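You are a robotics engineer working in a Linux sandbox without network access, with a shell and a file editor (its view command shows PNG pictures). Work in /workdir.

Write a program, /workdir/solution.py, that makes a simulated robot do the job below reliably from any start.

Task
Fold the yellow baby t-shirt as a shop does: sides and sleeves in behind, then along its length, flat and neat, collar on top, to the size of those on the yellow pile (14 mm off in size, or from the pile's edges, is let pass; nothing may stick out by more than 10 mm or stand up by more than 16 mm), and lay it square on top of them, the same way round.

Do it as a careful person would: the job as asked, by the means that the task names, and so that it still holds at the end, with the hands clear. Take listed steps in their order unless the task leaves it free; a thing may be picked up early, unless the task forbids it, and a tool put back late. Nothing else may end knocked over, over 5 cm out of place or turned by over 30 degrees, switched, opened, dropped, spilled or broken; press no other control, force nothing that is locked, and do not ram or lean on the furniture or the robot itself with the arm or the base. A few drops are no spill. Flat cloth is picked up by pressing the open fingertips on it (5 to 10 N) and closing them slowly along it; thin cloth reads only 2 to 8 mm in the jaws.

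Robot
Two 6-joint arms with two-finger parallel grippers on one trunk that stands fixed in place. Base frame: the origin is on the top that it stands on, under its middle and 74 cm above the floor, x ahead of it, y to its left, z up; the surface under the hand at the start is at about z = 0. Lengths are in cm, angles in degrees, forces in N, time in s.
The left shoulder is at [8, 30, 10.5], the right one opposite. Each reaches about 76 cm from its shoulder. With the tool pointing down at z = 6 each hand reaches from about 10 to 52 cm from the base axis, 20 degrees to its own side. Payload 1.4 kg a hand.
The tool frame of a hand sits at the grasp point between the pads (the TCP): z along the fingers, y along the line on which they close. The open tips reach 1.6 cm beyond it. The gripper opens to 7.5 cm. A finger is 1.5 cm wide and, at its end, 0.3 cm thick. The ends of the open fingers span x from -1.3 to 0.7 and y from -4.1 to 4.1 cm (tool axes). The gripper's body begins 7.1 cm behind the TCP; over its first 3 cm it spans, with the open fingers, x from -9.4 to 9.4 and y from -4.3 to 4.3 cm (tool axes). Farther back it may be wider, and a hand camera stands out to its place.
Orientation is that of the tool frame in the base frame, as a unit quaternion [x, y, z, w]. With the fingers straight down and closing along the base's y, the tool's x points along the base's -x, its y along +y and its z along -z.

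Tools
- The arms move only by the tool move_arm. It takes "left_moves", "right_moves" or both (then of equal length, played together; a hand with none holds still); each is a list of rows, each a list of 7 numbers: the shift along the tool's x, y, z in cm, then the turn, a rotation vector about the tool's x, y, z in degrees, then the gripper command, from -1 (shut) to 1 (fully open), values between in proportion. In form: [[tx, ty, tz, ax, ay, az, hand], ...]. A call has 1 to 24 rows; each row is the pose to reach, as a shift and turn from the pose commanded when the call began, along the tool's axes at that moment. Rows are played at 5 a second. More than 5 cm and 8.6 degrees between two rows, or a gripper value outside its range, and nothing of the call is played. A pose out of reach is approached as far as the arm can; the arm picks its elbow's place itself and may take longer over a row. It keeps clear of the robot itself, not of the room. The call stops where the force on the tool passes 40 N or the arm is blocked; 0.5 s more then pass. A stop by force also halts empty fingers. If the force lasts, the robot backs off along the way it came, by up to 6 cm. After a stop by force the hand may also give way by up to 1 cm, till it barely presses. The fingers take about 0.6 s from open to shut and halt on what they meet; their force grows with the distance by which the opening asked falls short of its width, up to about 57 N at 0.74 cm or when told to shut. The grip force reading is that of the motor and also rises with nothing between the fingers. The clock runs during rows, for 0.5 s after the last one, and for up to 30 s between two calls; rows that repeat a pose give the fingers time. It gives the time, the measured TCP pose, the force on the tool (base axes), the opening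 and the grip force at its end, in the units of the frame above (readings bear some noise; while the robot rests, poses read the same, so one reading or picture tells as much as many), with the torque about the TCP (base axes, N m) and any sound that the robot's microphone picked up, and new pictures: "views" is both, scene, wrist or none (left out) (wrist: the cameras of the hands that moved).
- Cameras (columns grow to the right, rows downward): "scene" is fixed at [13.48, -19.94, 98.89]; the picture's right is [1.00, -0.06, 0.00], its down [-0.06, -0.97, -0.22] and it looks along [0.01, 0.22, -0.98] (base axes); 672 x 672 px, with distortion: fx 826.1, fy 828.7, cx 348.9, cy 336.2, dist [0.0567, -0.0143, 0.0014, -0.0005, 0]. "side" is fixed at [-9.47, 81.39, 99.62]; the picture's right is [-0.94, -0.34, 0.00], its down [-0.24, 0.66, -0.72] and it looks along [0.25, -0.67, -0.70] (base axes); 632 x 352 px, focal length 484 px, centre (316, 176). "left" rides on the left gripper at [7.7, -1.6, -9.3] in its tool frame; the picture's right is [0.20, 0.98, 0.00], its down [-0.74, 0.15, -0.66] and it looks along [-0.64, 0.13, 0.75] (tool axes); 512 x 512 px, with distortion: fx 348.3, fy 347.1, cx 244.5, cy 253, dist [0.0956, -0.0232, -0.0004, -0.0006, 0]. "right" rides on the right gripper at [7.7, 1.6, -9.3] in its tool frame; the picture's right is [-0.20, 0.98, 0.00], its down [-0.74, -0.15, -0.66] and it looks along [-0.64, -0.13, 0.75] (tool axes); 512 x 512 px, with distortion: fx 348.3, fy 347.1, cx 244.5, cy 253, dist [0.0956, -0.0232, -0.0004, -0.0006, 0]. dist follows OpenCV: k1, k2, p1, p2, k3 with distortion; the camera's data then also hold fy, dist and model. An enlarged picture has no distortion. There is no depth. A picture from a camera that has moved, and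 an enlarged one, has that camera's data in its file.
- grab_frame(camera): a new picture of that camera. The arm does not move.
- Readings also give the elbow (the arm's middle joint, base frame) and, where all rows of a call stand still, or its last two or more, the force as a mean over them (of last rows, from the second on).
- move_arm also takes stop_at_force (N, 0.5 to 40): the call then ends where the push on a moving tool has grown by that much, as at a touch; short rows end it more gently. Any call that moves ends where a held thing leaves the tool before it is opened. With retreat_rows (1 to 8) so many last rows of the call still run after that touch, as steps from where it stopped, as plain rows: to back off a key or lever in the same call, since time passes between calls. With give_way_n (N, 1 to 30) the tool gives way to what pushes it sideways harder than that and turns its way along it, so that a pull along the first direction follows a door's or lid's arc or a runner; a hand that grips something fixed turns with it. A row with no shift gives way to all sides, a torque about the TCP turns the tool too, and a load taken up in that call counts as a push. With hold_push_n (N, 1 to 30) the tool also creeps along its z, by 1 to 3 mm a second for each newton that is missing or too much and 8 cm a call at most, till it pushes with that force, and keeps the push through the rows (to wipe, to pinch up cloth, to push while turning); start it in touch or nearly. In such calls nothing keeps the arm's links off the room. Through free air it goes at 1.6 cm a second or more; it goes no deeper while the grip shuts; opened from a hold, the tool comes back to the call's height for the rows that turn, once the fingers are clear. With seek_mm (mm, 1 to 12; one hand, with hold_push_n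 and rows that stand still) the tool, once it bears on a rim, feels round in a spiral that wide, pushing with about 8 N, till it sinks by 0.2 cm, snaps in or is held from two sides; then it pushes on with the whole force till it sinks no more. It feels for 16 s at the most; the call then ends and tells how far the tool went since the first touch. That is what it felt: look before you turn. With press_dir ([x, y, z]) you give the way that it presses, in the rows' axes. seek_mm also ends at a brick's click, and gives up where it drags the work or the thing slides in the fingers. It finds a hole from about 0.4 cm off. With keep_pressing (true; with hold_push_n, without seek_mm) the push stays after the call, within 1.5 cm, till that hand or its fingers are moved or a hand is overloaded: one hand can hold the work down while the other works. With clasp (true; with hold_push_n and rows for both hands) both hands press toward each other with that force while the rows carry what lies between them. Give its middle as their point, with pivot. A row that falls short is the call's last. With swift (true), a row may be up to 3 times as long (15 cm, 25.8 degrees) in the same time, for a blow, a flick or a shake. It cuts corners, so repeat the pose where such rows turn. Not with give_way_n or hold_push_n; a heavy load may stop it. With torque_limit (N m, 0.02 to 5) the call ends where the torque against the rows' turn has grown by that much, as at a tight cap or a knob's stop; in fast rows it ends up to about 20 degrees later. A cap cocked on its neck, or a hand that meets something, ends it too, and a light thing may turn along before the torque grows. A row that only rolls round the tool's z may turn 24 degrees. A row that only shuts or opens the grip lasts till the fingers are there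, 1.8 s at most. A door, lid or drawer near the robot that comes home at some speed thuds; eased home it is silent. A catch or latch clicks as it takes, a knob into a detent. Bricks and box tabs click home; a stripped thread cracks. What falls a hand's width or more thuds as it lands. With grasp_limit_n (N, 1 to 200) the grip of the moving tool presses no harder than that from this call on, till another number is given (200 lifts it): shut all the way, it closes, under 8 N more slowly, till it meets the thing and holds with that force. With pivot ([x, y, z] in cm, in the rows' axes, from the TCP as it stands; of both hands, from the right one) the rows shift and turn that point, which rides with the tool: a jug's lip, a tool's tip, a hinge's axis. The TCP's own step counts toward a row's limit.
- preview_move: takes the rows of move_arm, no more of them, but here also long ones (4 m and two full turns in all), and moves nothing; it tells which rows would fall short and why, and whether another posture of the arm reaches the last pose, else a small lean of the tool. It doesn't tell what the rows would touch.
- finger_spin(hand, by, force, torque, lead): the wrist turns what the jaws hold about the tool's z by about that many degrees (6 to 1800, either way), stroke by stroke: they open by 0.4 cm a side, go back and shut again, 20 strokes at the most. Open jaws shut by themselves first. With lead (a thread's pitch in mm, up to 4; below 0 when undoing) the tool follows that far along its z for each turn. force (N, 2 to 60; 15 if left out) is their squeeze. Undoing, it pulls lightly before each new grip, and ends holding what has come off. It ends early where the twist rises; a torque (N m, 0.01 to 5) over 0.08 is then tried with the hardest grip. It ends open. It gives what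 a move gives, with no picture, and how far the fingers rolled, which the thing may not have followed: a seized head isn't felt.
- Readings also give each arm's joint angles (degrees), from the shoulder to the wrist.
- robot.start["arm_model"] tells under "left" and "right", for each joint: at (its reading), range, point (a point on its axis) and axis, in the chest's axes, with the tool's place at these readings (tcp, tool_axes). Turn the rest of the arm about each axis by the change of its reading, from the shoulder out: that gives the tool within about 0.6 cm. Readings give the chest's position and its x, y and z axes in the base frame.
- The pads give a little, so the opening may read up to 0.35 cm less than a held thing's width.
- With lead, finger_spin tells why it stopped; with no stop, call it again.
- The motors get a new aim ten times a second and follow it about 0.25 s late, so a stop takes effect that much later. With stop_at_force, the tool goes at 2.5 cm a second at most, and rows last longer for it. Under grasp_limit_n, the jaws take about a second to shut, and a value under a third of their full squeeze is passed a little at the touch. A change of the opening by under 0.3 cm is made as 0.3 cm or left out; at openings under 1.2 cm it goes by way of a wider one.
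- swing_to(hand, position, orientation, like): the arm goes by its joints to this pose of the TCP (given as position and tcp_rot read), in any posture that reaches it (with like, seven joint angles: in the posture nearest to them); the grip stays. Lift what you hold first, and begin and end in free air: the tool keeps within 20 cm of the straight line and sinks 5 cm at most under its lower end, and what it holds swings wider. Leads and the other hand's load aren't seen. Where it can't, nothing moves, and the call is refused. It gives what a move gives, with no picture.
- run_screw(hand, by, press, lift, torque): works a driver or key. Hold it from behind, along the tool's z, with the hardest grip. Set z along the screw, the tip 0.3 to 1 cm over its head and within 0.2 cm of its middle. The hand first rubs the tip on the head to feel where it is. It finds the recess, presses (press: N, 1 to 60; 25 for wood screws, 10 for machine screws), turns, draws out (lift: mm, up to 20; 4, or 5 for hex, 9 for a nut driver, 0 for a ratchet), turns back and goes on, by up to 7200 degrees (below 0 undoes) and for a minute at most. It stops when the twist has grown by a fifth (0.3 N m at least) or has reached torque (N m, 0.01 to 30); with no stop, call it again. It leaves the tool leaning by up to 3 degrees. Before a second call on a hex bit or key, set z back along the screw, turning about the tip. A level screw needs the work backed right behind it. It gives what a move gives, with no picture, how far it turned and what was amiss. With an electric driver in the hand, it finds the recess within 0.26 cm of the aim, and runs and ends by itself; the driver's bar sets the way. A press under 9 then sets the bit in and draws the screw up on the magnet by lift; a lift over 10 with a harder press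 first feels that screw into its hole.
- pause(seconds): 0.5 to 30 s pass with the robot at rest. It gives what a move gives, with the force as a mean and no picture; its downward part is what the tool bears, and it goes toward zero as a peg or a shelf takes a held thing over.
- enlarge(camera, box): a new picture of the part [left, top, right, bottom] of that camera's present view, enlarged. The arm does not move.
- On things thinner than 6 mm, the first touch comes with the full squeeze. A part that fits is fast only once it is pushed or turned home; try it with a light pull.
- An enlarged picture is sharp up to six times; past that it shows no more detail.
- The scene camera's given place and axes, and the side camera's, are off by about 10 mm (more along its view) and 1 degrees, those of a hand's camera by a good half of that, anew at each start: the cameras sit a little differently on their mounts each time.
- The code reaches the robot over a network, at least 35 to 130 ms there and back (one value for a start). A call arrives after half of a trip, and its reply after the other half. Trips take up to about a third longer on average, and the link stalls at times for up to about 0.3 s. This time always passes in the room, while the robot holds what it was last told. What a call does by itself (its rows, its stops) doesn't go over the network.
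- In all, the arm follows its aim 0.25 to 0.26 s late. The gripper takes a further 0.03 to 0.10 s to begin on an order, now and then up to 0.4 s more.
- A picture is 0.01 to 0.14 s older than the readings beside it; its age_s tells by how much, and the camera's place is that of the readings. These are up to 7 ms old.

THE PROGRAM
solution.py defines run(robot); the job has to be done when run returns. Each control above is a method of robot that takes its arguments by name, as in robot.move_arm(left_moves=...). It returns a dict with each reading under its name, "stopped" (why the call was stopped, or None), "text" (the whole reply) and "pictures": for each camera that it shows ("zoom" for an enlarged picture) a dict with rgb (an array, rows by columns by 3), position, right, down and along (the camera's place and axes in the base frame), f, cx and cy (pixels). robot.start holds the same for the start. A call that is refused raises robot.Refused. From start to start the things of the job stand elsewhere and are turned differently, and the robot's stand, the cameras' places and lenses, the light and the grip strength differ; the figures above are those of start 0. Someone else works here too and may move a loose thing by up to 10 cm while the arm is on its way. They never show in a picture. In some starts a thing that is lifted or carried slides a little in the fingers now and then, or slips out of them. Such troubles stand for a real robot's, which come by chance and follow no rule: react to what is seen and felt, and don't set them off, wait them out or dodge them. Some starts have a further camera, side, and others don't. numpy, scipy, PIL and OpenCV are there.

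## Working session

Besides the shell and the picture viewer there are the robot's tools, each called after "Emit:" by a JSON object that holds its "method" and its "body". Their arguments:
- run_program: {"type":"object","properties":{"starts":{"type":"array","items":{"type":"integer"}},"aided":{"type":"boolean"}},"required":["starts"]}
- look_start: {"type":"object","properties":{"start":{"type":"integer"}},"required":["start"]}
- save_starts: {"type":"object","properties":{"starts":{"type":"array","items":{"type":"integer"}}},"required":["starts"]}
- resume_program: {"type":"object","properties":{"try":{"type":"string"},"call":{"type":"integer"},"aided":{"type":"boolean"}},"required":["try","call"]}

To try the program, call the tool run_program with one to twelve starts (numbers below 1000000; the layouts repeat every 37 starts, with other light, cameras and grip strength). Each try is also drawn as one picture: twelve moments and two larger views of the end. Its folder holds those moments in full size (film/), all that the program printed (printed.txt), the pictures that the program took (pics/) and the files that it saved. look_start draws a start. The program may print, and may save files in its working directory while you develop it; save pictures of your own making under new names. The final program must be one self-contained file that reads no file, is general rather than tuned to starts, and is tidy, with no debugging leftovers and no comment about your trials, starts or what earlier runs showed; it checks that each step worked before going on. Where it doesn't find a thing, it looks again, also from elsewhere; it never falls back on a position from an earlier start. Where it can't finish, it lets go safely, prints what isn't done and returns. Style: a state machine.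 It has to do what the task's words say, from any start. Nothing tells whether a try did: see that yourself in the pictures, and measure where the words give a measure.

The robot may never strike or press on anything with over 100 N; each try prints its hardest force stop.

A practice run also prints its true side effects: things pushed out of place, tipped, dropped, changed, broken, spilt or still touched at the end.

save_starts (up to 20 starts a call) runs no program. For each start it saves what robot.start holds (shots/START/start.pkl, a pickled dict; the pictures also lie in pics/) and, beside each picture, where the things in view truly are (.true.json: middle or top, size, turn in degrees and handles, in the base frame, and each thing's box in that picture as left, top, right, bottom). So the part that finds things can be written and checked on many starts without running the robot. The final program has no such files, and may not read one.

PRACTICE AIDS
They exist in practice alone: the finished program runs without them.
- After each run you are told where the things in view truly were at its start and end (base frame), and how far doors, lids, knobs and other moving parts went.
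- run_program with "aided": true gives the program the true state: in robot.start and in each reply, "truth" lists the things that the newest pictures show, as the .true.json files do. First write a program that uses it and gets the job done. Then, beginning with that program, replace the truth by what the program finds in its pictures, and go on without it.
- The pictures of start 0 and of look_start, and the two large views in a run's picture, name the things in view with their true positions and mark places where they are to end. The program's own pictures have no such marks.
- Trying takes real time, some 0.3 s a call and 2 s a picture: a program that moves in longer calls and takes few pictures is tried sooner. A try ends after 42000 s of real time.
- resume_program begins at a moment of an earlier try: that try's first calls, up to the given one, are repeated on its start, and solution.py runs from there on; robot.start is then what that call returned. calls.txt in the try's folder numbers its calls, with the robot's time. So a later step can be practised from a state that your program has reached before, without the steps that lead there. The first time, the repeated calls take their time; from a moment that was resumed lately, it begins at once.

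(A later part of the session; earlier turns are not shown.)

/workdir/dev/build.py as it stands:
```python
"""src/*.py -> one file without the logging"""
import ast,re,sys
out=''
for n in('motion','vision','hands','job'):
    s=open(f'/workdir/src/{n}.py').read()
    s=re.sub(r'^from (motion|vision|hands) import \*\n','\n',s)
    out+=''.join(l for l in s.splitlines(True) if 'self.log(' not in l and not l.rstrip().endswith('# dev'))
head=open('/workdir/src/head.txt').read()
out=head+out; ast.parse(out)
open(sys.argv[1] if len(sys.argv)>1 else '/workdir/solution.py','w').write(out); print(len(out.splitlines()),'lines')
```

```bash
cd /workdir && cat src/job.py
```

```text
from hands import *

# ---------------------------------------------------------------- the job

SHIRT_LENGTH = 33.8
FLAT = Pattern(("hem", (0, 0), (12.5, 0)), ("side", (12.5, 0), (12.9, 19.7)), ("sleeve", (12.9, 19.7), (16.3, 19.3)),
               ("sleeve", (16.3, 19.3), (20.1, 25.2)), ("sleeve", (20.1, 25.2), (13.2, 29.6)),
               ("shoulder", (13.2, 29.6), (6.2, 32.1)), ("collar", (6.2, 32.1), (4.4, SHIRT_LENGTH)),
               ("collar", (4.4, SHIRT_LENGTH), (0, 32.8)))
BODY_ONLY = Pattern(("hem", (0, 0), (12.5, 0)), ("side", (12.5, 0), (12.8, 14)))
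STRIP = Pattern(("hem", (0, 0), (5.8, 0)), ("side", (5.8, 0), (8.2, 31)), ("shoulder", (8.2, 31), (6.2, 32.1)),
                ("collar", (6.2, 32.1), (4.4, SHIRT_LENGTH)), ("collar", (4.4, SHIRT_LENGTH), (0, 32.8)))
FOLDED = Pattern(("crease", (0, -8.3), (6.5, -8.1)), ("side", (6.9, -7.4), (7.8, 5.6)),
                 ("shoulder", (7.6, 5.9), (4.4, 8.3)), ("neck", (4.4, 8.3), (0, 7.3)))
BODY_EDGES = ("hem", "side", "shoulder", "collar")
PRINT_PLACE = np.array([.45, -4.5])
PACKET_HALF, PACKET_HEIGHT = PILE_HALF + (0, .2), 2
SIDE_CREASE, HALF_WIDTH, TAPER, HEM_SHORT, HEM_HALF, HEM_LEAN = 9.6, 7.6, 4.2, 2.8, 4.5, 55
HEM_SCOOPS = ((28, 0), (30, -12), (34, -5))
NEAR = np.arange(-30, 31, 10)
PATS = [(2.7, -3.3), (-2.7, -3.3), (-2.7, -6.3), (2.7, -6.3)]
TOP_PATS = [(across * (-1) ** row, along) for row, along in enumerate((-1, -4, -7, 2, 5)) for across in (2.4, -2.4)]
# Holding the hem: (x, height, firmness, speed) until the shirt hangs still, then (x from the hem's place, ...) to lay it.
HEM_RISE = ((37.5, 22, HOLD, 16), (45.5, 37, LOOSE, 16), (45.5, 36.9, LOOSE, .2), (53.5, 37, LOOSE, 8), (53.5, 36.9, LOOSE, .1))
HEM_FALL = ((32, 29.5, LOOSE, 8), (21.5, 19, HOLD, 8), (12, 9, HOLD, 12), (5.3, 3.2, HOLD, 12))
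SIDE_PATS = [(6.8, along) for along in (17, 22, 27)] + [(0, 27), (0, 23)] + [(-6.8, along) for along in (27, 22, 17)]
GRIP_BELOW, GRIP_DEPTH, ALL_LAYERS, REST, SINK, AHEAD, ONWARD = 5, 3.3, .45, 1.2, .8, 10, -.5
# The fingers' slope out of the cloth when it is raised by 0, 90, 135 and 180 degrees.
SLOPES_TOWARD, SLOPES_AWAY = (90 - SCOOP_LEAN, 0, -25, -20), (90 - SCOOP_LEAN, -10, -13, -16)
SEARCH_PLACES = [(x, y) for x in (22, 40) for y in (0, 22, -22)]
# The state that looks again after each state that ran into trouble.
LOOK_AGAIN = {"spread": "look_over", "draw_out": "look_over", "turn_over": "look_over", "draw_sleeves": "look_over",
              "fold_side": "check_sides", "tuck_hem": "check_sides", "press_sides": "check_sides",
              "fold_length": "check_length", "stack": "check_stack"}
MOST_VISITS, MOST_FRESH_STARTS, MOST_TROUBLES_IN_A_STATE, MOST_STROKES = 60, 5, 3, 2


class Spoiled(Trouble):
    """The folding has to begin anew."""


def folded_shirt(shapes, neat, expected):
    """The frame of a shop-folded shirt on top of a pile, and the share of its outline that shows.

    The outline is blurred by the shirts below, so on a neat shirt the print has its say too.
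    Near the expected frame, the print and a part of the outline will do.
    """
    found, within = [(0, None)], 1 if neat else 1.8
    for shape in shapes[:3]:
        shape = shape.top()
        duck = shape.print_frame()
        if duck is None:
            continue
        frame = duck.shifted(*-PRINT_PLACE)
        if expected and distance(frame.origin, expected.origin) < 6 and FOLDED.share(shape, frame, within=within) > .45:
            found.append((.1, frame))
        for turn in (0, 90, 180, 270) if shape.area < 400 else ():
            frame = FOLDED.fit(shape, duck.angle + turn + np.arange(-40, 41, 10))
            share = FOLDED.share(shape, frame, within=within)
            if distance(frame.local(duck.origin), PRINT_PLACE) > 1 + within or share < .75:
                continue
            shown = share * np.mean(~look_up(shape.hidden, frame.point(*FOLDED.points.T)))
            if neat and not look_up(shape.hidden, duck.origin + 3 * heading(np.arange(0, 360, 45))).any():
                askew = wrap(duck.angle - frame.angle)
                frame = frame.shifted(0, 0, .4 * askew * (abs(askew) < 6))
                frame = frame.shifted(*.7 * (frame.local(duck.origin) - PRINT_PLACE))
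            found.append((shown, frame))
    return max(found, key=lambda f: f[0])[::-1]


def reach_across(frame):
    """Half the extent of a pile along y."""
    return np.abs([frame.left[1], frame.up[1]]) @ PILE_HALF


class Job(Hands):
    """Each state looks, acts and returns the next state; None ends the job."""

    def __init__(self, robot):
        super().__init__(robot)
        self.home = self.place = self.edge = self.shape = self.frame = self.pile_view = self.flared = None
        self.fold_order, self.sides_folded, self.half_length = HANDS, 0, PILE_HALF[1]
        self.hangs = self.layings = self.strokes = self.tucks = self.smoothings = self.pushes = self.fresh_starts = 0
        self.toward_robot = self.doubtful = self.pile_moved = self.stacked = False
        self.visits, self.troubles = Counter(), Counter()

    def work(self):
        state = self.learn_arms
        while state:
            state = self.step(state)

    def step(self, state):
        """Run one state. After trouble let go and look again; if that does not help, begin anew or give up."""
        name = state.__name__
        self.visits[name] += 1
        if self.visits[name] > MOST_VISITS:
            return self.give_up
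        try:
            return state()
        except Trouble as trouble:
            print(f"{name}: {trouble}")
            self.log("TROUBLE", trouble)
            self.troubles[name] += 1
            self.recover()
            if not isinstance(trouble, Spoiled) and self.troubles[name] <= MOST_TROUBLES_IN_A_STATE:
                return getattr(self, LOOK_AGAIN.get(name, name))
            return self.give_up if self.place is None or name in ("put_back", "finish") else self.start_over

    def recover(self):
        """Set down what is held, let go and get the arms clear, each as far as it can be done."""
        for step in (lambda: self.shape and self.lower(self.shape.centre), self.release, self.park):
            try:
                step()
            except Trouble as trouble:
                print(f"letting go: {trouble}")
                if step == self.park:
                    self.part_arms()

    @property
    def loaded(self):
        return self.pile_top > PILE_HEIGHT

    # -------- finding things

    def find_pile(self):
        """Look for the pile from above, and with the hands' cameras if too little of it shows."""
        self.park()
        shapes = Map([self.scene()], self.pile_top - .4).shapes()
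        frame, shown = folded_shirt(shapes, not self.loaded, self.pile)
        if shown < .7:
            blobs = [s.centre for s in shapes if abs(s.centre[1]) > 15]
            guesses = [f.origin for f in (frame, self.pile) if f] + sorted(blobs, key=lambda b: -abs(b[1]))[:1]
            frame = self.search_pile(guesses + [np.array([25, y]) for y in (48, -48, 32, -32)])
            self.park()
        if self.home is None:
            self.home = frame
        elif not self.pile_moved and distance(frame.origin, self.pile.origin) > 3:
            self.home = Frame(self.home.origin + frame.origin - self.pile.origin,
                              self.home.angle + frame.angle - self.pile.angle)
        self.pile, self.pile_moved = frame, False

    def search_pile(self, guesses):
        for point in guesses:
            for _ in range(3):
                shapes = Map([self.overlook(point)], self.pile_top - .4).shapes()
                frame, _ = folded_shirt(shapes, not self.loaded, self.pile)
                near = [s.centre for s in shapes if distance(s.centre, point) < 20]
                if frame and distance(frame.origin, point) < 3.5:
                    return frame
                if not near:
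                    break
                point = frame.origin if frame else near[0]
        raise Trouble("the pile is not found")

    def find_shirt(self, height=CLOTH_HEIGHT):
        """Look from above, and with the hands' cameras wherever the shirt goes out of that picture."""
        self.park()
        table = Map([self.scene().blank(self.pile, PILE_HALF + 1.2, PILE_HEIGHT)], height)
        looked = [self.pile.origin]
        while len(looked) < 6:
            shape = next(iter(table.shapes()), None)
            places = SEARCH_PLACES if shape is None else (shape.outline + 3 * shape.outward)[~shape.seen]
            places = np.array([p for p in places if p[0] > 12 and min(distance(p, q) for q in looked) > 11])
            if len(places) < (1 if shape is None else 8):
                break
            near = np.linalg.norm(places[:, None] - places, axis=-1) < 10
            looked.append(places[near[np.argmax(near.sum(1))]].mean(0))
            view = self.overlook(looked[-1]).blank(self.pile, PILE_HALF + 2, PILE_HEIGHT)
            table.add(view if shape is None else register(view, at(looked[-1], 0), shape, 22, 3)[0])
        self.park()
        if not table.shapes():
            raise Trouble("the shirt is not found")
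        return table.shapes()[0]

    def from_above(self, height, beside=None, half=None):
        """The outline of the pile's top as a hand's camera sees it from straight above."""
        view = self.overlook(self.pile.origin)
        if beside is not None:
            view.blank(beside, half + .8, 0)
        shapes = [s for s in Map([view], height).shapes() if distance(s.centre, self.pile.origin) < 8]
        if not shapes:
            raise Trouble("the pile is not where it was")
        return shapes[0]

    def beside_pile(self):
        """Cloth that lies or hangs well off the pile."""
        self.park()
        return Map([self.scene().blank(self.pile, PILE_HALF + 2.5, PILE_HEIGHT + 3)], 1).shapes()

    def find_packet(self, tolerance=1.4):
        """The frame in the middle of the folded shirt, and its half sizes; a pile next to it hides its crease."""
        self.shape = self.find_shirt(PACKET_HEIGHT - .5)
        self.frame, half = self.shape.box(self.frame.angle, 40)
        self.log("NOTE K", (2 * half).round(1), round(self.frame.angle))
        if abs(self.pile.origin[1]) < 15:
            self.frame, half[1] = self.frame.shifted(0, half[1] - self.half_length), self.half_length
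        self.half_length = half[1]
        if 2 * np.abs(half - PACKET_HALF).max() > tolerance:
            raise Spoiled("the folded shirt measures {:.1f} by {:.1f} cm".format(*2 * half))
        return self.frame, half

    def collar_end(self, frame):
        """How far along a frame at the hem the shirt reaches, also where its collar droops over the table's edge."""
        seen = frame.local(self.shape.outline)[:, 1].max()
        return max(seen, SHIRT_LENGTH - .5) if frame.point(0, seen)[0] > self.edge else seen

    def drag_pile(self, target, turn=0):
        """Slide the bare pile, by a way that keeps clear of the arms' feet, and look where it has got to."""
        pile, self.pile = self.pile, None
        (x, y), way = pile.origin, [pile.origin, target]
        if abs(y) > 15 > abs(target[1]):
            way[1:1] = np.array([(max(x, 24), np.clip(y, -38, 38)), (24, 26 * np.sign(y)), (18, 11 * np.sign(y))]
                                if target[0] < 23 else [(target[0] + 1, np.clip(y, -23, 23))])
        elif distance(*way) < abs(turn) / 3:
            way[1:1] = [target + (0, np.sign(self.home.origin[1]) * np.clip(abs(turn) / 4, 4, 10))]
        way[-1] = target + 1.5 * unit(target - way[-2])
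        try:
            self.drag(way, PILE_HEIGHT - .8, 1.5 * turn, 1)
        finally:
            self.pile = Frame(target, pile.angle + turn)
            self.pile_moved = True
        self.find_pile()

    # -------- states

    def learn_arms(self):
        """Find out how far each hand truly is from where it is read."""
        for hand in HANDS:
            if self.arm[hand] is self.model[hand]:
                self.calibrate(hand)
        self.shift({h: (0, 0, 0) for h in HANDS}, opening=4)
        return self.survey

    def survey(self):
        """Find the pile and choose where the shirt is to lie face down, making room for its sleeves."""
        self.find_pile()
        self.toward_robot = self.home.up[0] < 0
        side = np.sign(self.pile.origin[1])
        room = abs(self.pile.origin[1]) - reach_across(self.pile)
        if room < 22:
            self.drag_pile(self.pile.origin + [0, side * (23.5 - room)])
            return self.survey
        self.park()
        edge = Map([self.scene()], 0).far_edge()
        self.edge, self.farthest = min(edge, 50), FARTHEST_X + 10 * (edge < 52)
        self.place = Frame((np.clip(self.edge - SHIRT_LENGTH + .8, 10, 12), side * min(room - 23.5, 0)), 0)
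        return self.look_over

    def look_over(self):
        """Tell whether the shirt lies flat on its face, or with its hem straight and free, or neither."""
        shape = self.shape = self.find_shirt()
        frame = self.frame = FLAT.fit(shape, NEAR, BODY_EDGES)
        hem, side, shoulder, collar = (min(FLAT.share(shape, frame, (edge,), sign, 1.5) for sign in (1, -1))
                                       for edge in BODY_EDGES)
        sleeves = {h: shape.reach(frame, SIDE[h], 15, 32) for h in HANDS}
        if shape.area > 780: self.log("NOTE flat", np.round([hem, side, shoulder, collar], 1), np.round(list(sleeves.values()), 1), round(shape.area))
        face_down = shape.print_frame() is None and shape.area > 720
        creased = shape.creases(frame, 10.5, 3.5, 17) > 10 + 10 * self.layings
        if face_down: self.log("NOTE cr", round(shape.creases(frame, 10.5, 3.5, 17)))
        if face_down and min(hem, side) > .7 and not (creased and 0 < self.layings < 3):
            collar_flat = collar > .55 or frame.point(0, SHIRT_LENGTH)[0] > self.edge + 2
            sleeves_out = min(sleeves.values()) > 20.3 - 1.2 * self.strokes - .5 * self.layings
            if collar_flat and sleeves_out and shoulder > .6 and 0 < self.strokes <= MOST_STROKES:
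                self.fold_order, self.sides_folded, self.tucks = sorted(HANDS, key=sleeves.get), 0, 0
                return self.fold_side
            if collar_flat and self.strokes < MOST_STROKES and min(sleeves.values()) > 13.3:
                return self.draw_sleeves
        if face_down and 0 < self.layings < 3 and hem > .7:
            return self.draw_out
        frame = self.frame = BODY_ONLY.fit(shape, 180 + NEAR)
        share, corners = BODY_ONLY.share(shape, frame), shape.gaps(frame.point(np.array([12.2, -12.2]), np.zeros(2)))
        if shape.area > 420: self.log("NOTE rect", round(share, 2), corners.round(1))
        if self.hangs > 2 or self.hangs and (share < .78 or corners.max() > 5) and not shape.hung_square():
            self.doubtful = True
        return self.turn_over if shape.area > 420 and share > .9 and corners.max() < 2.1 else self.spread

    def hang(self, hand, half, jaws):
< truncated lines 278-355 >
... + ahead, y, height), jaws, firm, speed=speed)
                for start, part in ((min(x - 12, 0), HEM_RISE), (x, HEM_FALL)) for ahead, height, firm, speed in part]
            paths[hand].append(Stop((x + 2.3, y - .3 * SIDE[hand], 1.2), jaws, HOLD, (10, 0), 10))
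            paths[hand] += leaving(paths[hand][-1], -1.9 * self.place.up)
        self.let_go(self.take(paths, grips, shape))
        return self.look_over

    def draw_sleeves(self):
        """Stroke both sleeves outward at once, which draws them and the shoulders flat."""
        frame, paths = self.frame, {}
        cloth = frame.local(GRID[self.shape.mask])
        drift = np.clip(self.place.local(frame.point(0, 24))[0], -2, 2)
        for hand in HANDS:
            out, jaws = SIDE[hand] * cloth[:, 0] * (cloth[:, 1] > 17), frame.angle + 20 * SIDE[hand]
            across, along = cloth[out > max(out.max() - 3.5, 12.9)].mean(0)
            start = frame.point(SIDE[hand] * min(max(abs(across) - 1.5, 14.3), out.max() - 1), along)
            end = frame.point(SIDE[hand] * 18.8 - drift * (self.strokes > 0), 23.8)
            paths[hand] = [Stop(at(start, 8), jaws), Stop(at(start, 3.5), jaws, TOUCH, speed=14),
                           Stop(at(start, -.5), jaws, TOUCH, speed=8), Stop(at(end, -.5), jaws, TOUCH, speed=5),
                           Stop(at(end, 7), jaws, HOLD)]
        self.strokes += 1
        plan = self.plan(paths)
        self.play(plan, 1, opening=2.6)
        self.confirm(self.shape)
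        self.play(plan)
        return self.look_over

    def fold_side(self):
        """Fold one side and its sleeve onto the back, by the cuff; the crease runs a little inward toward the hem."""
        hand, frame, crease = self.fold_order[self.sides_folded], self.frame, SIDE_CREASE
        if self.sides_folded:
            crease += np.clip(HALF_WIDTH - self.shape.reach(frame, -SIDE[hand], 16, 28), -1, 1)
        cuff = self.shape.farthest(SIDE[hand] * frame.left)
        across, along = frame.local(cuff)
        target = frame.point(2 * SIDE[hand] * crease - across, along + TAPER)
        self.fold_over(hand, cuff, target, -SIDE[hand] * frame.left, self.shape, -3.3 * frame.up)
        return self.check_sides

    def check_sides(self):
        """Tell by the shirt's width how many sides are folded, and measure how far those reach."""
        shape = self.shape = self.find_shirt(.7)
        width = shape.reach(self.frame, 1, 14, 40) + shape.reach(self.frame, -1, 14, 40)
        self.sides_folded = int(width < 33) + int(width < 22)
        if not self.sides_folded:
            return self.look_over
        if self.sides_folded == 1:
            self.frame = FLAT.fit(shape, NEAR, BODY_EDGES, SIDE[self.fold_order[1]])
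        else:
            self.frame = STRIP.fit(shape, NEAR, stretch=.2)
        for hand in self.fold_order[:self.sides_folded]:
            self.log("NOTE", hand[0], np.round([shape.reach(self.frame, SIDE[hand], a, a + 5) for a in (0, 8, 16, 21, 26)], 1))
            hem, waist, upper = (shape.reach(self.frame, SIDE[hand], *part) for part in ((-3, 8), (10, 14), (14, 31)))
            flared = hem > min(max(7.2, waist + .7), 8.5) + .4 * self.tucks
            if (hem < 4.2 or not 6.4 < upper < 10.2 or flared and self.tucks > 3
                    or self.collar_end(self.frame) - self.frame.local(shape.outline)[:, 1].min() < SHIRT_LENGTH - 2.5):
                raise Spoiled(f"the {hand} side is not folded straight")
            if flared:
                self.flared = hand
                return self.tuck_hem
        return self.fold_side if self.sides_folded == 1 else self.press_sides

    def tuck_hem(self):
        """Turn in a corner of the hem that has not followed its side."""
        hand, frame, shape = self.flared, self.frame, self.shape
        out, low = SIDE[hand] * frame.left, shape.outline[frame.local(shape.outline)[:, 1] < 8]
        corner = low[np.argmax(low @ (out - .5 * frame.up))]
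        self.tucks += 1
        self.fold_over(hand, shape.edge(corner + 1.2 * frame.up - 4 * out, out), frame.point(1.5 * SIDE[hand], 1.4), -out, shape)
        return self.check_sides

    def press_sides(self):
        """Pat the side folds and the sleeves down, so that they keep their place."""
        self.pat(self.frame, SIDE_PATS, 0, 2.6)
        return self.fold_length

    def fold_length(self):
        """Take the hem by both sides and lay it on the shoulders."""
        shape = self.shape = self.find_shirt(.7)
        strip = STRIP.fit(shape, NEAR, stretch=.2)
        top, ways = self.collar_end(strip), []
        middle = (shape.reach(strip, 1, 23, 29) - shape.reach(strip, -1, 23, 29)) / 2
        self.frame = strip.shifted(0, top - PILE_HALF[1])
        for lean, skew in HEM_SCOOPS:
            grips, paths = side_scoops(shape, strip, 2, 1.8, lean, skew), {}
            half = distance(grips["left"].shut, grips["right"].shut) / 2
            for hand, grip in grips.items():
                end = strip.point(middle + SIDE[hand] * min(half, HEM_HALF), top - HEM_SHORT - 2)
                inward = -SIDE[hand] * strip.left
                paths[hand] = grip.approach(2.5) + [Stop(at(grip.shut, 1), grip.jaws, STEADY, grip.lean, speed=9)]
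                paths[hand] += arc(grip.shut, end, grip.jaws, .6, 2.6, lean=HEM_LEAN * inward, roll=180 * SIDE[hand])
                paths[hand] += leaving(paths[hand][-1], -2.2 * inward)
            plan = self.plan_grips(paths, grips, 3)
            self.log("hem", lean, skew, round(plan.cost), round(plan.clash, 1))
            ways.append((plan.cost + abs(skew) + lean - 28 + 100 * max(plan.clash, 0), paths, grips))
        cost, paths, grips = min(ways, key=lambda way: way[0])
        better = np.array([min(self.edge - 28.5, 14), 0]) - strip.origin
        if cost > 100 and np.linalg.norm(better) > .8:
            self.drag([strip.point(0, 20), strip.point(0, 20) + np.clip(better, -4, 4)], .2, -strip.angle)
            return self.check_sides
        self.let_go(self.take(paths, grips, shape, thin=False))
        return self.check_length

    def check_length(self):
        """Tell whether the hem has been folded over, and draw the folded shirt back from the table's edge."""
        self.shape = self.find_shirt(.7)
        if np.ptp(self.shape.outline @ self.frame.up) > SHIRT_LENGTH - 6:
            return self.check_sides
        if (beyond := self.frame.point(0, PILE_HALF[1])[0] - self.edge) > 1.5:
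            self.drag([self.shape.centre, self.shape.centre - (beyond + 1, 0)], .2)
        return self.press

    def press(self):
        """Pat the folds down."""
        self.pat(self.find_packet(2.6)[0], PATS, 0, WIDE)
        return self.turn_packet

    def stations(self):
        """Where the folded shirt and the pile are to lie, in line and crease to crease, for turning it over."""
        side = np.sign(self.home.origin[1])
        if self.toward_robot:
            nearer = np.clip(44 - self.edge, 0, 1.5)
            return Frame((37 - nearer, -6 * side), 0), Frame((17 - nearer, 0), 180)
        return Frame((17.5, 0), 180), Frame((38.3, 0), 0)

    def turn_packet(self):
        """Slide the folded shirt to its station."""
        packet, goal = self.find_packet()[0], self.stations()[0]
        self.log("NOTE cr", round(self.shape.creases(packet, 5.5, -7.3, 3)))
        if self.shape.creases(packet, 5.5, -7.3, 3) > 11:
            raise Spoiled("the folded shirt is rumpled")
        turn = wrap(goal.angle - packet.angle)
        if abs(turn) < 6 and distance(packet.origin, goal.origin) < 2:
            return self.fetch_pile
        if abs(turn) > 100:
            turn, goal = turn / 2, Frame((28, 0), 0)
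        self.drag([packet.origin, goal.origin], .2, 1.05 * turn)
        self.frame = Frame(goal.origin, packet.angle + turn)
        return self.turn_packet

    def fetch_pile(self):
        """Slide the pile to its station."""
        self.find_pile()
        goal = self.stations()[1]
        turn = wrap(goal.angle - self.pile.angle)
        if distance(self.pile.origin, goal.origin) < 2 and abs(turn) < 10:
            return self.stack
        self.drag_pile(goal.origin, turn)
        return self.fetch_pile

    def stack(self):
        """Lift the folded shirt by its shoulders and hem together, and turn it over onto the pile."""
        packet, half = self.find_packet()
        self.pile_view = FOLDED.fit(self.from_above(PILE_HEIGHT - .6, packet, half), self.pile.angle + np.arange(-5, 6, 5))
        self.log("NOTE V", self.pile.local(self.pile_view.origin).round(1), round(wrap(self.pile_view.angle - self.pile.angle), 1))
        if distance(self.pile_view.origin, self.pile.origin) > 3:
            return self.fetch_pile
        self.park()
        goal = self.pile.shifted(0, ONWARD, 180)
        depth, paths = GRIP_DEPTH + .4 * self.troubles["stack"], {}
        grips = side_scoops(self.shape, packet, half[1] - GRIP_BELOW, depth, SCOOP_LEAN, FLIP_SKEW, ALL_LAYERS)
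        slopes = SLOPES_TOWARD if self.toward_robot else SLOPES_AWAY
        for hand, grip in grips.items():
            across, along = packet.local(grip.shut)
            drop, top = along + half[1], PILE_HEIGHT + REST
            lift = [(packet, drop * heading(raised) + [-half[1], 1], raised, 12) for raised in (0, 30, 60)]
            carry = [(packet, (-half[1] + 1, top + drop), 90, 12), (goal, (half[1] - .5, top + drop), 90, 10)]
            lay = [(goal, drop * heading(raised) + [half[1], top - SINK * np.sin(np.radians(raised))], min(raised + AHEAD, 180), 7)
                   for raised in (100, 120, 140, 160, 180)]
            paths[hand] = grip.approach(2.5) + [
                tipped(frame, across, *place, raised, np.interp(raised, [0, 90, 135, 180], slopes), speed)
                for frame, place, raised, speed in lift + carry + lay]
            paths[hand] += leaving(paths[hand][-1], -3.5 * unit(paths[hand][-1].lean))
        plan = self.take(paths, grips, self.shape, thin=False)
        self.pile_top, self.smoothings = PILE_HEIGHT + PACKET_HEIGHT, 0
        self.let_go(plan, 2.2)
        return self.check_stack

    def check_stack(self):
        """Tell whether the shirt is on the pile or has not been lifted."""
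        if self.loaded and self.beside_pile():
            raise Spoiled("the shirt has not all come onto the pile")
        return self.smooth if self.loaded else self.turn_packet

    def smooth(self):
        """Draw the front smooth and pat it down."""
        self.stretch(self.pile, [(0, along) for along in (3, 0, -3.5, -6.5)], PILE_HEIGHT + .2)
        self.pat(self.pile, TOP_PATS, PILE_HEIGHT + .1, WIDE)
        self.smoothings += 1
        return self.square_up

    def square_up(self):
        """Measure the shirt against the pile under it."""
        self.park()
        shape = self.from_above(PILE_HEIGHT + 1.2)
        frame, duck = Frame(self.pile_view.origin, self.pile.angle), shape.print_frame()
        over = np.abs(frame.local(shape.outline[shape.seen])).max(0) - PILE_HALF
        self.log("NOTE Q", *[f(frame.local(shape.outline[shape.seen]), 0).round(1) for f in (np.min, np.max)], duck and frame.local(duck.origin).round(1))
        if duck is None or over.max() > 1.9:
            raise Spoiled("the shirt does not lie square on the pile")
        self.log("NOTE cr", round(shape.creases(frame, 5.5, -6.5, 2.2, True), 1))
        if self.smoothings < 3 and shape.creases(frame, 5.5, -6.5, 2.2, True) > 1.5 * self.smoothings:
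            self.park()
            return self.smooth
        self.stacked = True
        return self.put_back

    def put_back(self):
        """Push the pile back to its place, one push at a time; each further push has to be more needed."""
        if self.pile_moved:
            reckoned = self.pile  # dev
            self.find_pile()
            self.log("NOTE B", reckoned.local(self.pile.origin).round(1), round(wrap(self.pile.angle - reckoned.angle)))
        off = max(distance(self.pile.origin, self.home.origin) / 5, abs(wrap(self.home.angle - self.pile.angle)) / 30)
        self.park()
        pile, self.pile = self.pile, None
        try:
            if off > .45 + .08 * self.pushes:
                self.pile_moved = True
                reached = self.slide(pile, self.home) or next(
                    filter(None, (self.push(*push) for push in first_pushes(pile, self.home))), None)
                if reached:
                    pile, self.pushes = reached, self.pushes + 1
                    return self.put_back
        finally:
            self.pile = pile
        if off > .9:
            raise Trouble("the pile cannot be pushed to its place")
        self.pushes = 0
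        return self.finish if self.stacked else self.survey

    def finish(self):
        """Hold the hands clear."""
        self.go({h: [Stop(CLEAR * [1, SIDE[h], 1])] for h in HANDS}, opening=WIDE)

    def start_over(self):
        """Clear the table for folding the shirt anew."""
        self.fresh_starts += 1
        if self.fresh_starts > MOST_FRESH_STARTS:
            return self.give_up
        self.troubles.clear()
        self.hangs, self.layings, self.strokes, self.pushes, self.doubtful = 0, 0, MOST_STROKES + 1, 0, True
        if self.loaded:
            return self.take_off
        return self.put_back if abs(self.pile.origin[1]) < 15 else self.survey

    def take_off(self):
        """Pinch the shirt, lift it off the pile and set it down out of the pile's way."""
        hand, beside = "left" if self.home.origin[1] < 0 else "right", self.beside_pile()
        spot, floor = (beside[0].centre, 0) if beside else (self.pile.origin, PILE_HEIGHT + .5)
        grip, end = Grip(spot, heading(90), 1), np.array([max(self.stations()[0].origin[0], 21), 14 * SIDE[hand]])
        path = [stop.shifted((0, 0, floor)) for stop in grip.approach()]
        path += [Stop(at(spot, 33), grip.jaws, LOOSE, speed=12), Stop(at(end, 33), grip.jaws, LOOSE, speed=12),
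                 Stop(at(end, 32.9), grip.jaws, LOOSE, speed=.1), Stop(at(end, 6), grip.jaws, LOOSE, speed=12)]
        plan = self.plan_grips({hand: path + leaving(path[-1], np.array([0, SIDE[hand]]))}, {hand: grip}, 3)
        self.play(plan, 3, opening=grip.opening)
        self.pinch({hand: grip})
        self.let_go(plan, 4)
        if not self.beside_pile():
            raise Trouble("the shirt is still on the pile")
        self.pile_top = PILE_HEIGHT
        return self.put_back

    def give_up(self):
        """Put the pile back if that can be done, and say what is left."""
        try:
            for _ in range(6 if self.home else 0):
                if self.put_back() != self.put_back:
                    break
            self.finish()
        except Trouble as trouble:
            print(f"Not done: the pile may be out of its place ({trouble}).")
        if not self.stacked:
            print("Not done: the shirt does not lie folded and square on the pile.")


def run(robot):
    Job(robot).work()
```

```bash
cd /workdir && sed -n 275,358p src/job.py; python3 dev/build.py && python3 -c "import ast;ast.parse(open('solution.py').read())" && cp solution.py tmp/sol_119.py; cat dev/j.py
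```

```text
        return self.turn_over if shape.area > 420 and share > .9 and corners.max() < 2.1 else self.spread

    def hang(self, hand, half, jaws):
        """Stops that hold a cuff up until the shirt hangs still, and then lay it down toward the robot."""
        y, stop = self.place.origin[1] + half * SIDE[hand], min(self.edge, 45) - 23
        path = [Stop((stop + 14, y, 31), jaws, LOOSE), Stop((stop + 28, y, 30), jaws, LOOSE, speed=14),
                Stop((stop + 28, y, 29.9), jaws, LOOSE, speed=.2),
                Stop((stop + 13.8, y, 13), jaws, HOLD, speed=14), Stop((stop + 2.5, y, 3), jaws, HOLD, speed=14),
                Stop((stop, y, 1.3), jaws, HOLD, (0, -15 * SIDE[hand]), speed=12)]
        return path + leaving(path[-1], np.array([0, SIDE[hand]]))

    def hanging(self, corners):
        """The paths, grips and final jaws' lines for hanging the shirt from two corners, the left hand's first."""
        paths, grips, jaws = {}, {}, {}
        for hand, (_, corner, end, side) in zip(HANDS, corners):
            grip = grips[hand] = Grip(corner + 1.3 * end, side, 2.2)
            jaws[hand] = grip.jaws + wrap(-90 * SIDE[hand] - grip.jaws)
            aloft = self.hang(hand, 18.2, jaws[hand])
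            paths[hand] = grip.approach() + [
                Stop(at(grip.held, 5), grip.jaws, HOLD),
                Stop(at((grip.held + aloft[0].tip[:2]) / 2, 15), (grip.jaws + jaws[hand]) / 2, LOOSE)] + aloft
        return paths, grips, jaws

    def spread(self):
        """Lift the shirt by its cuffs and lay it out face up, hem away from the robot; turn it first if need be.

        Where the corners taken last were not the cuffs, another one is tried, and gently.
        """
        shape, doubtful = self.shape, self.doubtful
        front = shape.print_frame() or Frame(shape.centre, 180)
        pairs = shape.fresh_pairs() if doubtful else [shape.both_cuffs(front, 1.5 if self.hangs or shape.area > 700 else 4)[::-1]]
        askew = [wrap(90 - bearing(left[1] - right[1])) for left, right in pairs]
        hangs, self.hangs, self.doubtful = 0 if doubtful else self.hangs, 0, False
        for pair, turn in zip(pairs, askew):
            paths, grips, jaws = self.hanging(pair)
            plan = self.plan(paths) if abs(turn) < (70 if doubtful else 35) else None
            if plan and plan.clash < -.3 and plan.cost < 100:
                break
        else:
            middle = np.array([27, self.place.origin[1]])
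            if shape.area > 560:
                self.turn_spread(shape, middle, np.clip(askew[0], -95, 95))
            else:
                self.drag([shape.centre, middle], 0, 1.15 * np.clip(askew[0], -113, 113))
            return self.look_over
        self.hangs, self.layings, self.strokes = hangs + 1, 0, 0
        plan = self.take(paths, grips, shape)
        try:
            self.play(plan, 4, **({"stop_at_force": 22} if doubtful else {}))
        except Trouble as trouble:
            if "force" not in str(trouble):
                raise
            half = np.clip(distance(self.tip("left"), self.tip("right")) / 2 - 1, 9, 18.2)
            self.log("NOTE taut", round(half, 1))
            plan = self.plan({h: self.hang(h, half, jaws[h]) for h in HANDS})
        self.let_go(plan, 2.5)
        return self.look_over

    def draw_out(self):
        """Slide the shirt away from the robot until the hands have room at its hem."""
        way = np.array([np.clip(16 - self.frame.origin[0], 0, 5), 0])
        self.turn_spread(self.shape, self.shape.centre + way, 0)
        self.shape = self.find_shirt()
        self.frame = BODY_ONLY.fit(self.shape, NEAR)
        return self.turn_over if BODY_ONLY.share(self.shape, self.frame, ("hem",)) > .6 else self.spread

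    def turn_over(self):
        """Lift the shirt by its hem and lay it face down, drawing it toward the robot."""
        shape, body, grips, paths = self.shape, self.frame, {}, {}
        self.hangs, self.layings, self.strokes, self.doubtful = 0, self.layings + 1, 0, False
        hem = np.array([shape.edge(body.point(across, 6), -body.up) for across in np.arange(-13, 13.1, .2)])
        straight = hem[np.abs(body.local(hem)[:, 1]) < .8]
        for hand in HANDS:
            end = straight[np.argmax(SIDE[hand] * straight[:, 1])] - 1.3 * body.side(hand) * body.left
            grips[hand] = Grip(shape.edge(end + 3 * body.up, -body.up), body.up)
        half = distance(grips["left"].point, grips["right"].point) / 2 + 1.3
        for hand, grip in grips.items():
            across, jaws = SIDE[hand] * half, grip.jaws + wrap(-body.angle, 180)
            x, y = self.place.point(across, 0)
            paths[hand] = grip.approach() + [Stop(at(grip.held + body.up, 7), grip.jaws, HOLD, speed=16)] + [
                Stop((start + ahead, y, height), jaws, firm, speed=speed)
                for start, part in ((min(x - 12, 0), HEM_RISE), (x, HEM_FALL)) for ahead, height, firm, speed in part]
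            paths[hand].append(Stop((x + 2.3, y - .3 * SIDE[hand], 1.2), jaws, HOLD, (10, 0), 10))
            paths[hand] += leaving(paths[hand][-1], -1.9 * self.place.up)
1961 lines
"""dev harness round src/job.py"""
import sys,os,time,pickle,traceback; sys.path[:0]=['/workdir/src','/workdir/dev']
from job import *
import job,hands,vision
from h import variant,startno,Proxy,A
class DJ(Job):
    def __init__(s,robot,state=None):
        s.f=open('log.txt','w',buffering=1); s.t0=time.time(); s.n=0; s.keep=[]
        if not state: Job.__init__(s,Proxy(robot)); return
        s.robot=Proxy(robot); d=pickle.load(open(state if state[0]=='/' else '/workdir/runs/'+state+'.pkl','rb')); s.robot.calls=d.pop('calls'); s.robot.truth=d.pop('truth'); s.astray=set(); s.__dict__.update(d)
        for k,v in dict(hangs=int(d.get('just_spread',0)),smoothings=1,pushes=0,doubtful=False,tucks=0,layings=1,fresh_starts=0,flared=None,half_length=8.9,fold_order=HANDS,sides_folded=0,strokes=0,just_spread=False,pile_moved=False,stacked=False,visits=Counter(),troubles=Counter(),top=None).items(): s.__dict__.setdefault(k,v)
        if not hasattr(s.calibration,'beyond'): s.calibration=Calibration(pickle.load(open(f'/workdir/shots/{startno()}/start.pkl','rb'))['pictures']['scene'])
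        if 'farthest' not in d: s.farthest=FARTHEST_X+10*(s.home is not None and s.home.up[0]<0)
        if 'model' not in d:
            st=pickle.load(open(f'/workdir/shots/{startno()}/start.pkl','rb')); s.model={h:Arm(st['arm_model'][h],A(st['chest position'])) for h in HANDS}; s.arm=dict(s.model); s.pile_view=None; s.toward_robot=s.home.up[0]<0
    def log(s,*a): print(*a,file=s.f)
    def save(s,name):
        d={k:v for k,v in s.__dict__.items() if k not in('f','robot','t0','keep','watch')}; d['reading']={k:v for k,v in s.reading.items() if k!='pictures'}
        pickle.dump(dict(d,calls=s.robot.calls,truth=s.robot.truth),open(name+'.pkl','wb'))
    def plan(s,paths):
        t=time.process_time(); p=super().plan(paths); s.last=p; return p
    def play(s,plan,*a,**k):
        if plan.done==0: s.log(f'  plan cost={plan.cost:.0f} clash={plan.clash:.1f}')
        super().play(plan,*a,**k)
    def send(s,nodes,**k):
        try: super().send(nodes,**k)
        finally:
            s.log(f"  #{s.robot.calls} t={s.reading['time_s']:.0f} w={time.time()-s.t0:.0f}",*[f"|{h[0]} {s.tip(h).round(1)} d={(s.tip(h)-s.aim[h][:3]).round(1)} {s.aim[h][3:].round()} o={s.opening(h)} f={s.reading[h+'_force'][2]}" for h in nodes])
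    def rejoined(s,nodes): s.log('DETOUR',[l[:150] for l in s.reading['text'].split('\n') if 'reach' in l]); return super().rejoined(nodes)
    def pinch(s,grips):
        c=s.robot.calls
        try: super().pinch(grips)
        finally: s.log('PINCH calls',s.robot.calls-c,*[(h[0],s.opening(h)) for h in grips])
    def offset(s,h,shape):
        o=super().offset(h,shape); s.log('OFFSET',h,o.round(2)); return o*getattr(s,'trust',1)
    def things(s): t=s.robot.truth; return [] if not t else t['things'] if isinstance(t,dict) else t
    top=None
    def find_pile(s):
        super().find_pile(); P=[x for x in s.things() if x['name'].startswith('folded')]; s.top=next((Frame(x['centre'][:2],x['yaw']+90) for x in P if x['centre'][2]>4),None); s.log('PILE',s.pile.origin.round(1),round(s.pile.angle%360),*[(x['centre'],x['yaw']+90) for x in P if x['centre'][2]>4])
    def find_shirt(s,*a,**k):
        sh=super().find_shirt(*a,**k); s.n+=1; v=sh.map.view; c=s.place.point(0,17) if s.place else sh.centre; s.picture(f'p{s.n:02d}',v,Frame(*((c,0) if sh.area>400 or s.shape is None or sh.map.height<1 else (sh.centre,0))),26 if sh.map.height<1 else 15,sh.map.height,sh)
        x=[x for x in s.things() if x['name'].startswith('yellow baby')]; s.log('SHIRT',s.n,round(sh.area),*[f"top={t['top_z']} z={t['centre'][2]} open={t['lies_open']}" for t in x]); return sh
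    def picture(s,name,v,F,half,z,sh=None,n=420):
        U,L=np.meshgrid(np.linspace(half,-half,n),np.linspace(half,-half,n),indexing='ij'); im=cv2.remap(v.rgb,v.pixels(np.dstack([F.point(L,U),np.full(U.shape,z)])).astype(np.float32),None,cv2.INTER_CUBIC)
        if sh is not None:
            for l in ((half-F.local(sh.outline[::4]))*n/2/half).astype(int): cv2.circle(im,tuple(int(x) for x in l),0,(255,0,0),-1)
        cv2.imwrite(name+'.jpg',im[...,::-1])
    def report(s,name):
        s.park(); s.n+=1; s.picture(f'p{s.n:02d}',s.scene(),Frame(s.pile.origin,0),15,7.6)
        T=s.things(); x=[x for x in T if x['name'].startswith('yellow baby')]; P=[p for p in T if p['name'].startswith('folded') and p['centre'][2]>4]
        F=Frame(P[0]['centre'][:2],P[0]['yaw']+90) if P else s.top or s.pile
        if x: s.log('NOTE',name,'top',x[0]['top_z'],'mid',F.local(x[0]['centre'][:2]).round(1),'neck',F.local(x[0]['neck'][:2]).round(1),'c',*[str(F.local(c[:2]).round(1).tolist()).replace(' ','') for c in x[0]['corners']],'P' if P else 'p',F.local(s.pile.origin).round(1),round(wrap(s.pile.angle-F.angle)),*[str(F.local(p['centre'][:2]).round(1).tolist()).replace(' ','') for p in T if name=='end' and p['name'].startswith('folded') and p['centre'][2]<4])
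    def finish(s): s.loaded and s.report('end'); return super().finish()
    def smooth(s): s.report('laid'); return super().smooth()
    def square_up(s): s.report('square'); return super().square_up()
    def overlook(s,p):
        v=super().overlook(p); s.n+=1; cv2.imwrite(f'p{s.n:02d}.jpg',v.rgb[...,::-1]); s.log('OVER',np.round(p),v.position.round(1)); return v
    def recal(s): s.park(); s.calibration=Calibration(s.robot.grab_frame(camera='scene')['pictures']['scene'])
    def side(s,name,c,half=25):
        try: v=View(s.robot.grab_frame(camera='side')['pictures']['side'])
        except Exception: return
        m=v.pixels(A(c,float)); r=min(170,half*v.lens[0,0]/distance(c,v.position)); m=np.clip(m,r,A(v.rgb.shape[1::-1])-r)
        cv2.imwrite(name+'.jpg',cv2.resize(s.robot.enlarge(camera='side',box=[int(x) for x in(*(m-r),*(m+r))])['pictures']['zoom']['rgb'],(500,500))[...,::-1])
    def drive(s,first='learn_arms',until=None,limit=30):
        state=getattr(s,first)
        for k in range(limit):
            name=s.name=state.__name__; s.log('STATE',name,'call',s.robot.calls); s.save(f'{name}_{s.robot.calls}')
            if name==until or (until and name in until.split()) or sum(s.troubles.values())>s.most: break
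            state=s.step(state)
            if state is None: break
    watch={}; name=""; most=5
    def snap(s,hands,half=16):
        c=np.mean([s.tip(h) for h in hands],0); s.n+=1
        if len(hands)==1:
            h=next(iter(hands)); cv2.imwrite(f'p{s.n:02d}.jpg',s.robot.grab_frame(camera=h)['pictures'][h]['rgb'][...,::-1]); s.n+=1
        s.side(f'p{s.n:02d}',[c[0],c[1],max(c[2]-6,2)],half)
    def let_go(s,plan,opening=2):
        W=s.watch.get(s.name,())
        for i in W:
            if 0<=i<len(plan.marks)-3: s.play(plan,i); s.snap(plan.nodes)
        s.play(plan,-3)
        if -3 in W: s.snap(plan.nodes)
        s.shift({h:(0,0,0) for h in plan.nodes},opening=opening)
        if -2 in W: s.snap(plan.nodes)
        s.play(plan)
        if -1 in W: s.snap(plan.nodes)
    def rest(s):
        try: s.go({h:[Stop((40,30*SIDE[h],16),90,HOLD,(0,0))] for h in HANDS})
        except Trouble: pass
```

Emit:
{"method": "run_program", "body": {"starts": [45,61]}}

```text
start 45: the program ran to its end; ended at 944 s after 341 calls; force stops 0; side effects: none; picture: runs/119_start45/film.png
truly, at the start (base frame, cm): yellow baby t-shirt middle [30.4, 22.0, 1.7], its own corners (two of the hem, then the upper outer ends) [[28.2, 18.2, 0.2], [31.9, 20.1, 0.2], [25.0, 30.6, 0.2], [37.9, 21.4, 1.2]], the middle of its top edge [30.6, 13.2, 0.3], 35% lying open; aloe sample pack middle [39.5, -34.5, 1.2], turned 94.0 degrees; rose sample pack middle [30.0, -34.5, 1.2], turned 85.0 degrees; camomile sample pack middle [20.5, -34.5, 1.2], turned 92.0 degrees; folded baby t-shirt middle [22.6, 51.8, 5.0], turned 89.0 degrees; folded baby t-shirt middle [22.3, 52.5, 3.0], turned 90.0 degrees; folded baby t-shirt middle [21.9, 52.1, 1.0], turned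 88.0 degrees
truly, at the end (base frame, cm): yellow baby t-shirt middle [24.3, 51.6, 7.2], its own corners (two of the hem, then the upper outer ends) [[15.7, 49.3, 7.1], [22.4, 58.8, 7.1], [23.3, 55.3, 7.5], [23.8, 53.8, 7.1]], the middle of its top edge [15.9, 54.3, 6.2], 29% lying open; aloe sample pack middle [39.5, -34.5, 1.2], turned 94.0 degrees; rose sample pack middle [30.0, -34.5, 1.2], turned 85.0 degrees; camomile sample pack middle [20.5, -34.5, 1.2], turned 92.0 degrees; folded baby t-shirt middle [22.8, 51.8, 5.0], turned 77.0 degrees
truly, parts that move: teal sample box inner wall turns from 90 (shut) to 0 (open) degrees: -0 at the start, -0 to -0 on the way, -0 at the end; teal sample box right front ear turns from 90 (shut) to 0 (open) degrees: -0 at the start, -0 to -0 on the way, -0 at the end; teal sample box right side turns from 90 (shut) to 0 (open) degrees: 0 at the start, 0 to 0 on the way, 0 at the end

start 61: the program ran to its end; ended at 540 s after 205 calls; force stops 0; side effects: none; picture: runs/119_start61/film.png
truly, at the start (base frame, cm): yellow baby t-shirt middle [23.7, 18.8, 1.7], its own corners (two of the hem, then the upper outer ends) [[21.0, 15.4, 0.2], [24.9, 16.7, 0.2], [19.7, 28.0, 0.2], [31.1, 17.1, 1.2]], the middle of its top edge [22.7, 10.1, 0.3], 35% lying open; aloe sample pack middle [34.5, -39.5, 1.2], turned 94.0 degrees; rose sample pack middle [25.0, -39.5, 1.2], turned 85.0 degrees; folded baby t-shirt middle [27.3, 45.3, 5.0], turned 113.0 degrees; folded baby t-shirt middle [26.9, 45.5, 3.0], turned 114.0 degrees; folded baby t-shirt middle [26.6, 44.6, 1.0], turned 112.0 degrees; camomile sample pack middle [15.5, -39.5, 1.2], turned 92.0 degrees; teal sample box inner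 wall middle [25.0, -53.2, 0.2], turned to -0.0 degrees (shut 90.0, open 0.0); teal sample box left front ear middle [37.6, -58.6, 0.2], turned to -0.0 degrees (shut 90.0, open 0.0); teal sample box wall top middle [25.0, -55.9, 0.2], turned to -0.0 degrees (shut 90.0, open 0.0); teal sample box front wall middle [25.0, -58.7, 0.2], turned to -0.0 degrees (shut 90.0, open 0.0); teal sample box right front ear middle [12.4, -58.6, 0.2], turned to -0.0 degrees (shut 90.0, open 0.0); teal sample box left side middle [37.6, -69.8, 0.2], turned to 0.0 degrees (shut 90.0, open 0.0); teal sample box middle [25.0, -69.8, 0.2], turned -180.0 degrees
truly, at the end (base frame, cm): yellow baby t-shirt middle [24.9, 44.5, 7.1], its own corners (two of the hem, then the upper outer ends) [[21.5, 38.9, 6.8], [18.0, 45.8, 7.1], [20.1, 42.3, 7.3], [22.6, 41.6, 7.0]], the middle of its top edge [15.9, 41.6, 6.2], 30% lying open; aloe sample pack middle [34.5, -39.5, 1.2], turned 94.0 degrees; rose sample pack middle [25.0, -39.5, 1.2], turned 85.0 degrees; folded baby t-shirt middle [23.8, 44.4, 5.0], turned 114.0 degrees; folded baby t-shirt middle [23.9, 43.1, 3.0], turned 113.0 degrees; folded baby t-shirt middle [23.5, 42.7, 1.0], turned 109.0 degrees; camomile sample pack middle [15.5, -39.5, 1.2], turned 92.0 degrees
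truly, parts that move: teal sample box inner wall turns from 90 (shut) to 0 (open) degrees: -0 at the start, -0 to -0 on the way, -0 at the end; teal sample box left front ear turns from 90 (shut) to 0 (open) degrees: -0 at the start, -0 to -0 on the way, -0 at the end; teal sample box wall top turns from 90 (shut) to 0 (open) degrees: -0 at the start, -0 to -0 on the way, -0 at the end; teal sample box front wall turns from 90 (shut) to 0 (open) degrees: -0 at the start, -0 to -0 on the way, -0 at the end; teal sample box right front ear turns from 90 (shut) to 0 (open) degrees: -0 at the start, -0 to -0 on the way, -0 at the end; teal sample box left side turns from 90 (shut) to 0 (open) degrees: 0 at the start, 0 to 0 on the way, 0 at the end; teal sample box right side turns from 90 (shut) to 0 (open) degrees: 0 at the start, 0 to 0 on the way, 0 at the end; teal sample box right back ear turns from 90 (shut) to 0 (open) degrees: 0 at the start, 0 to 0 on the way, 0 at the end
```

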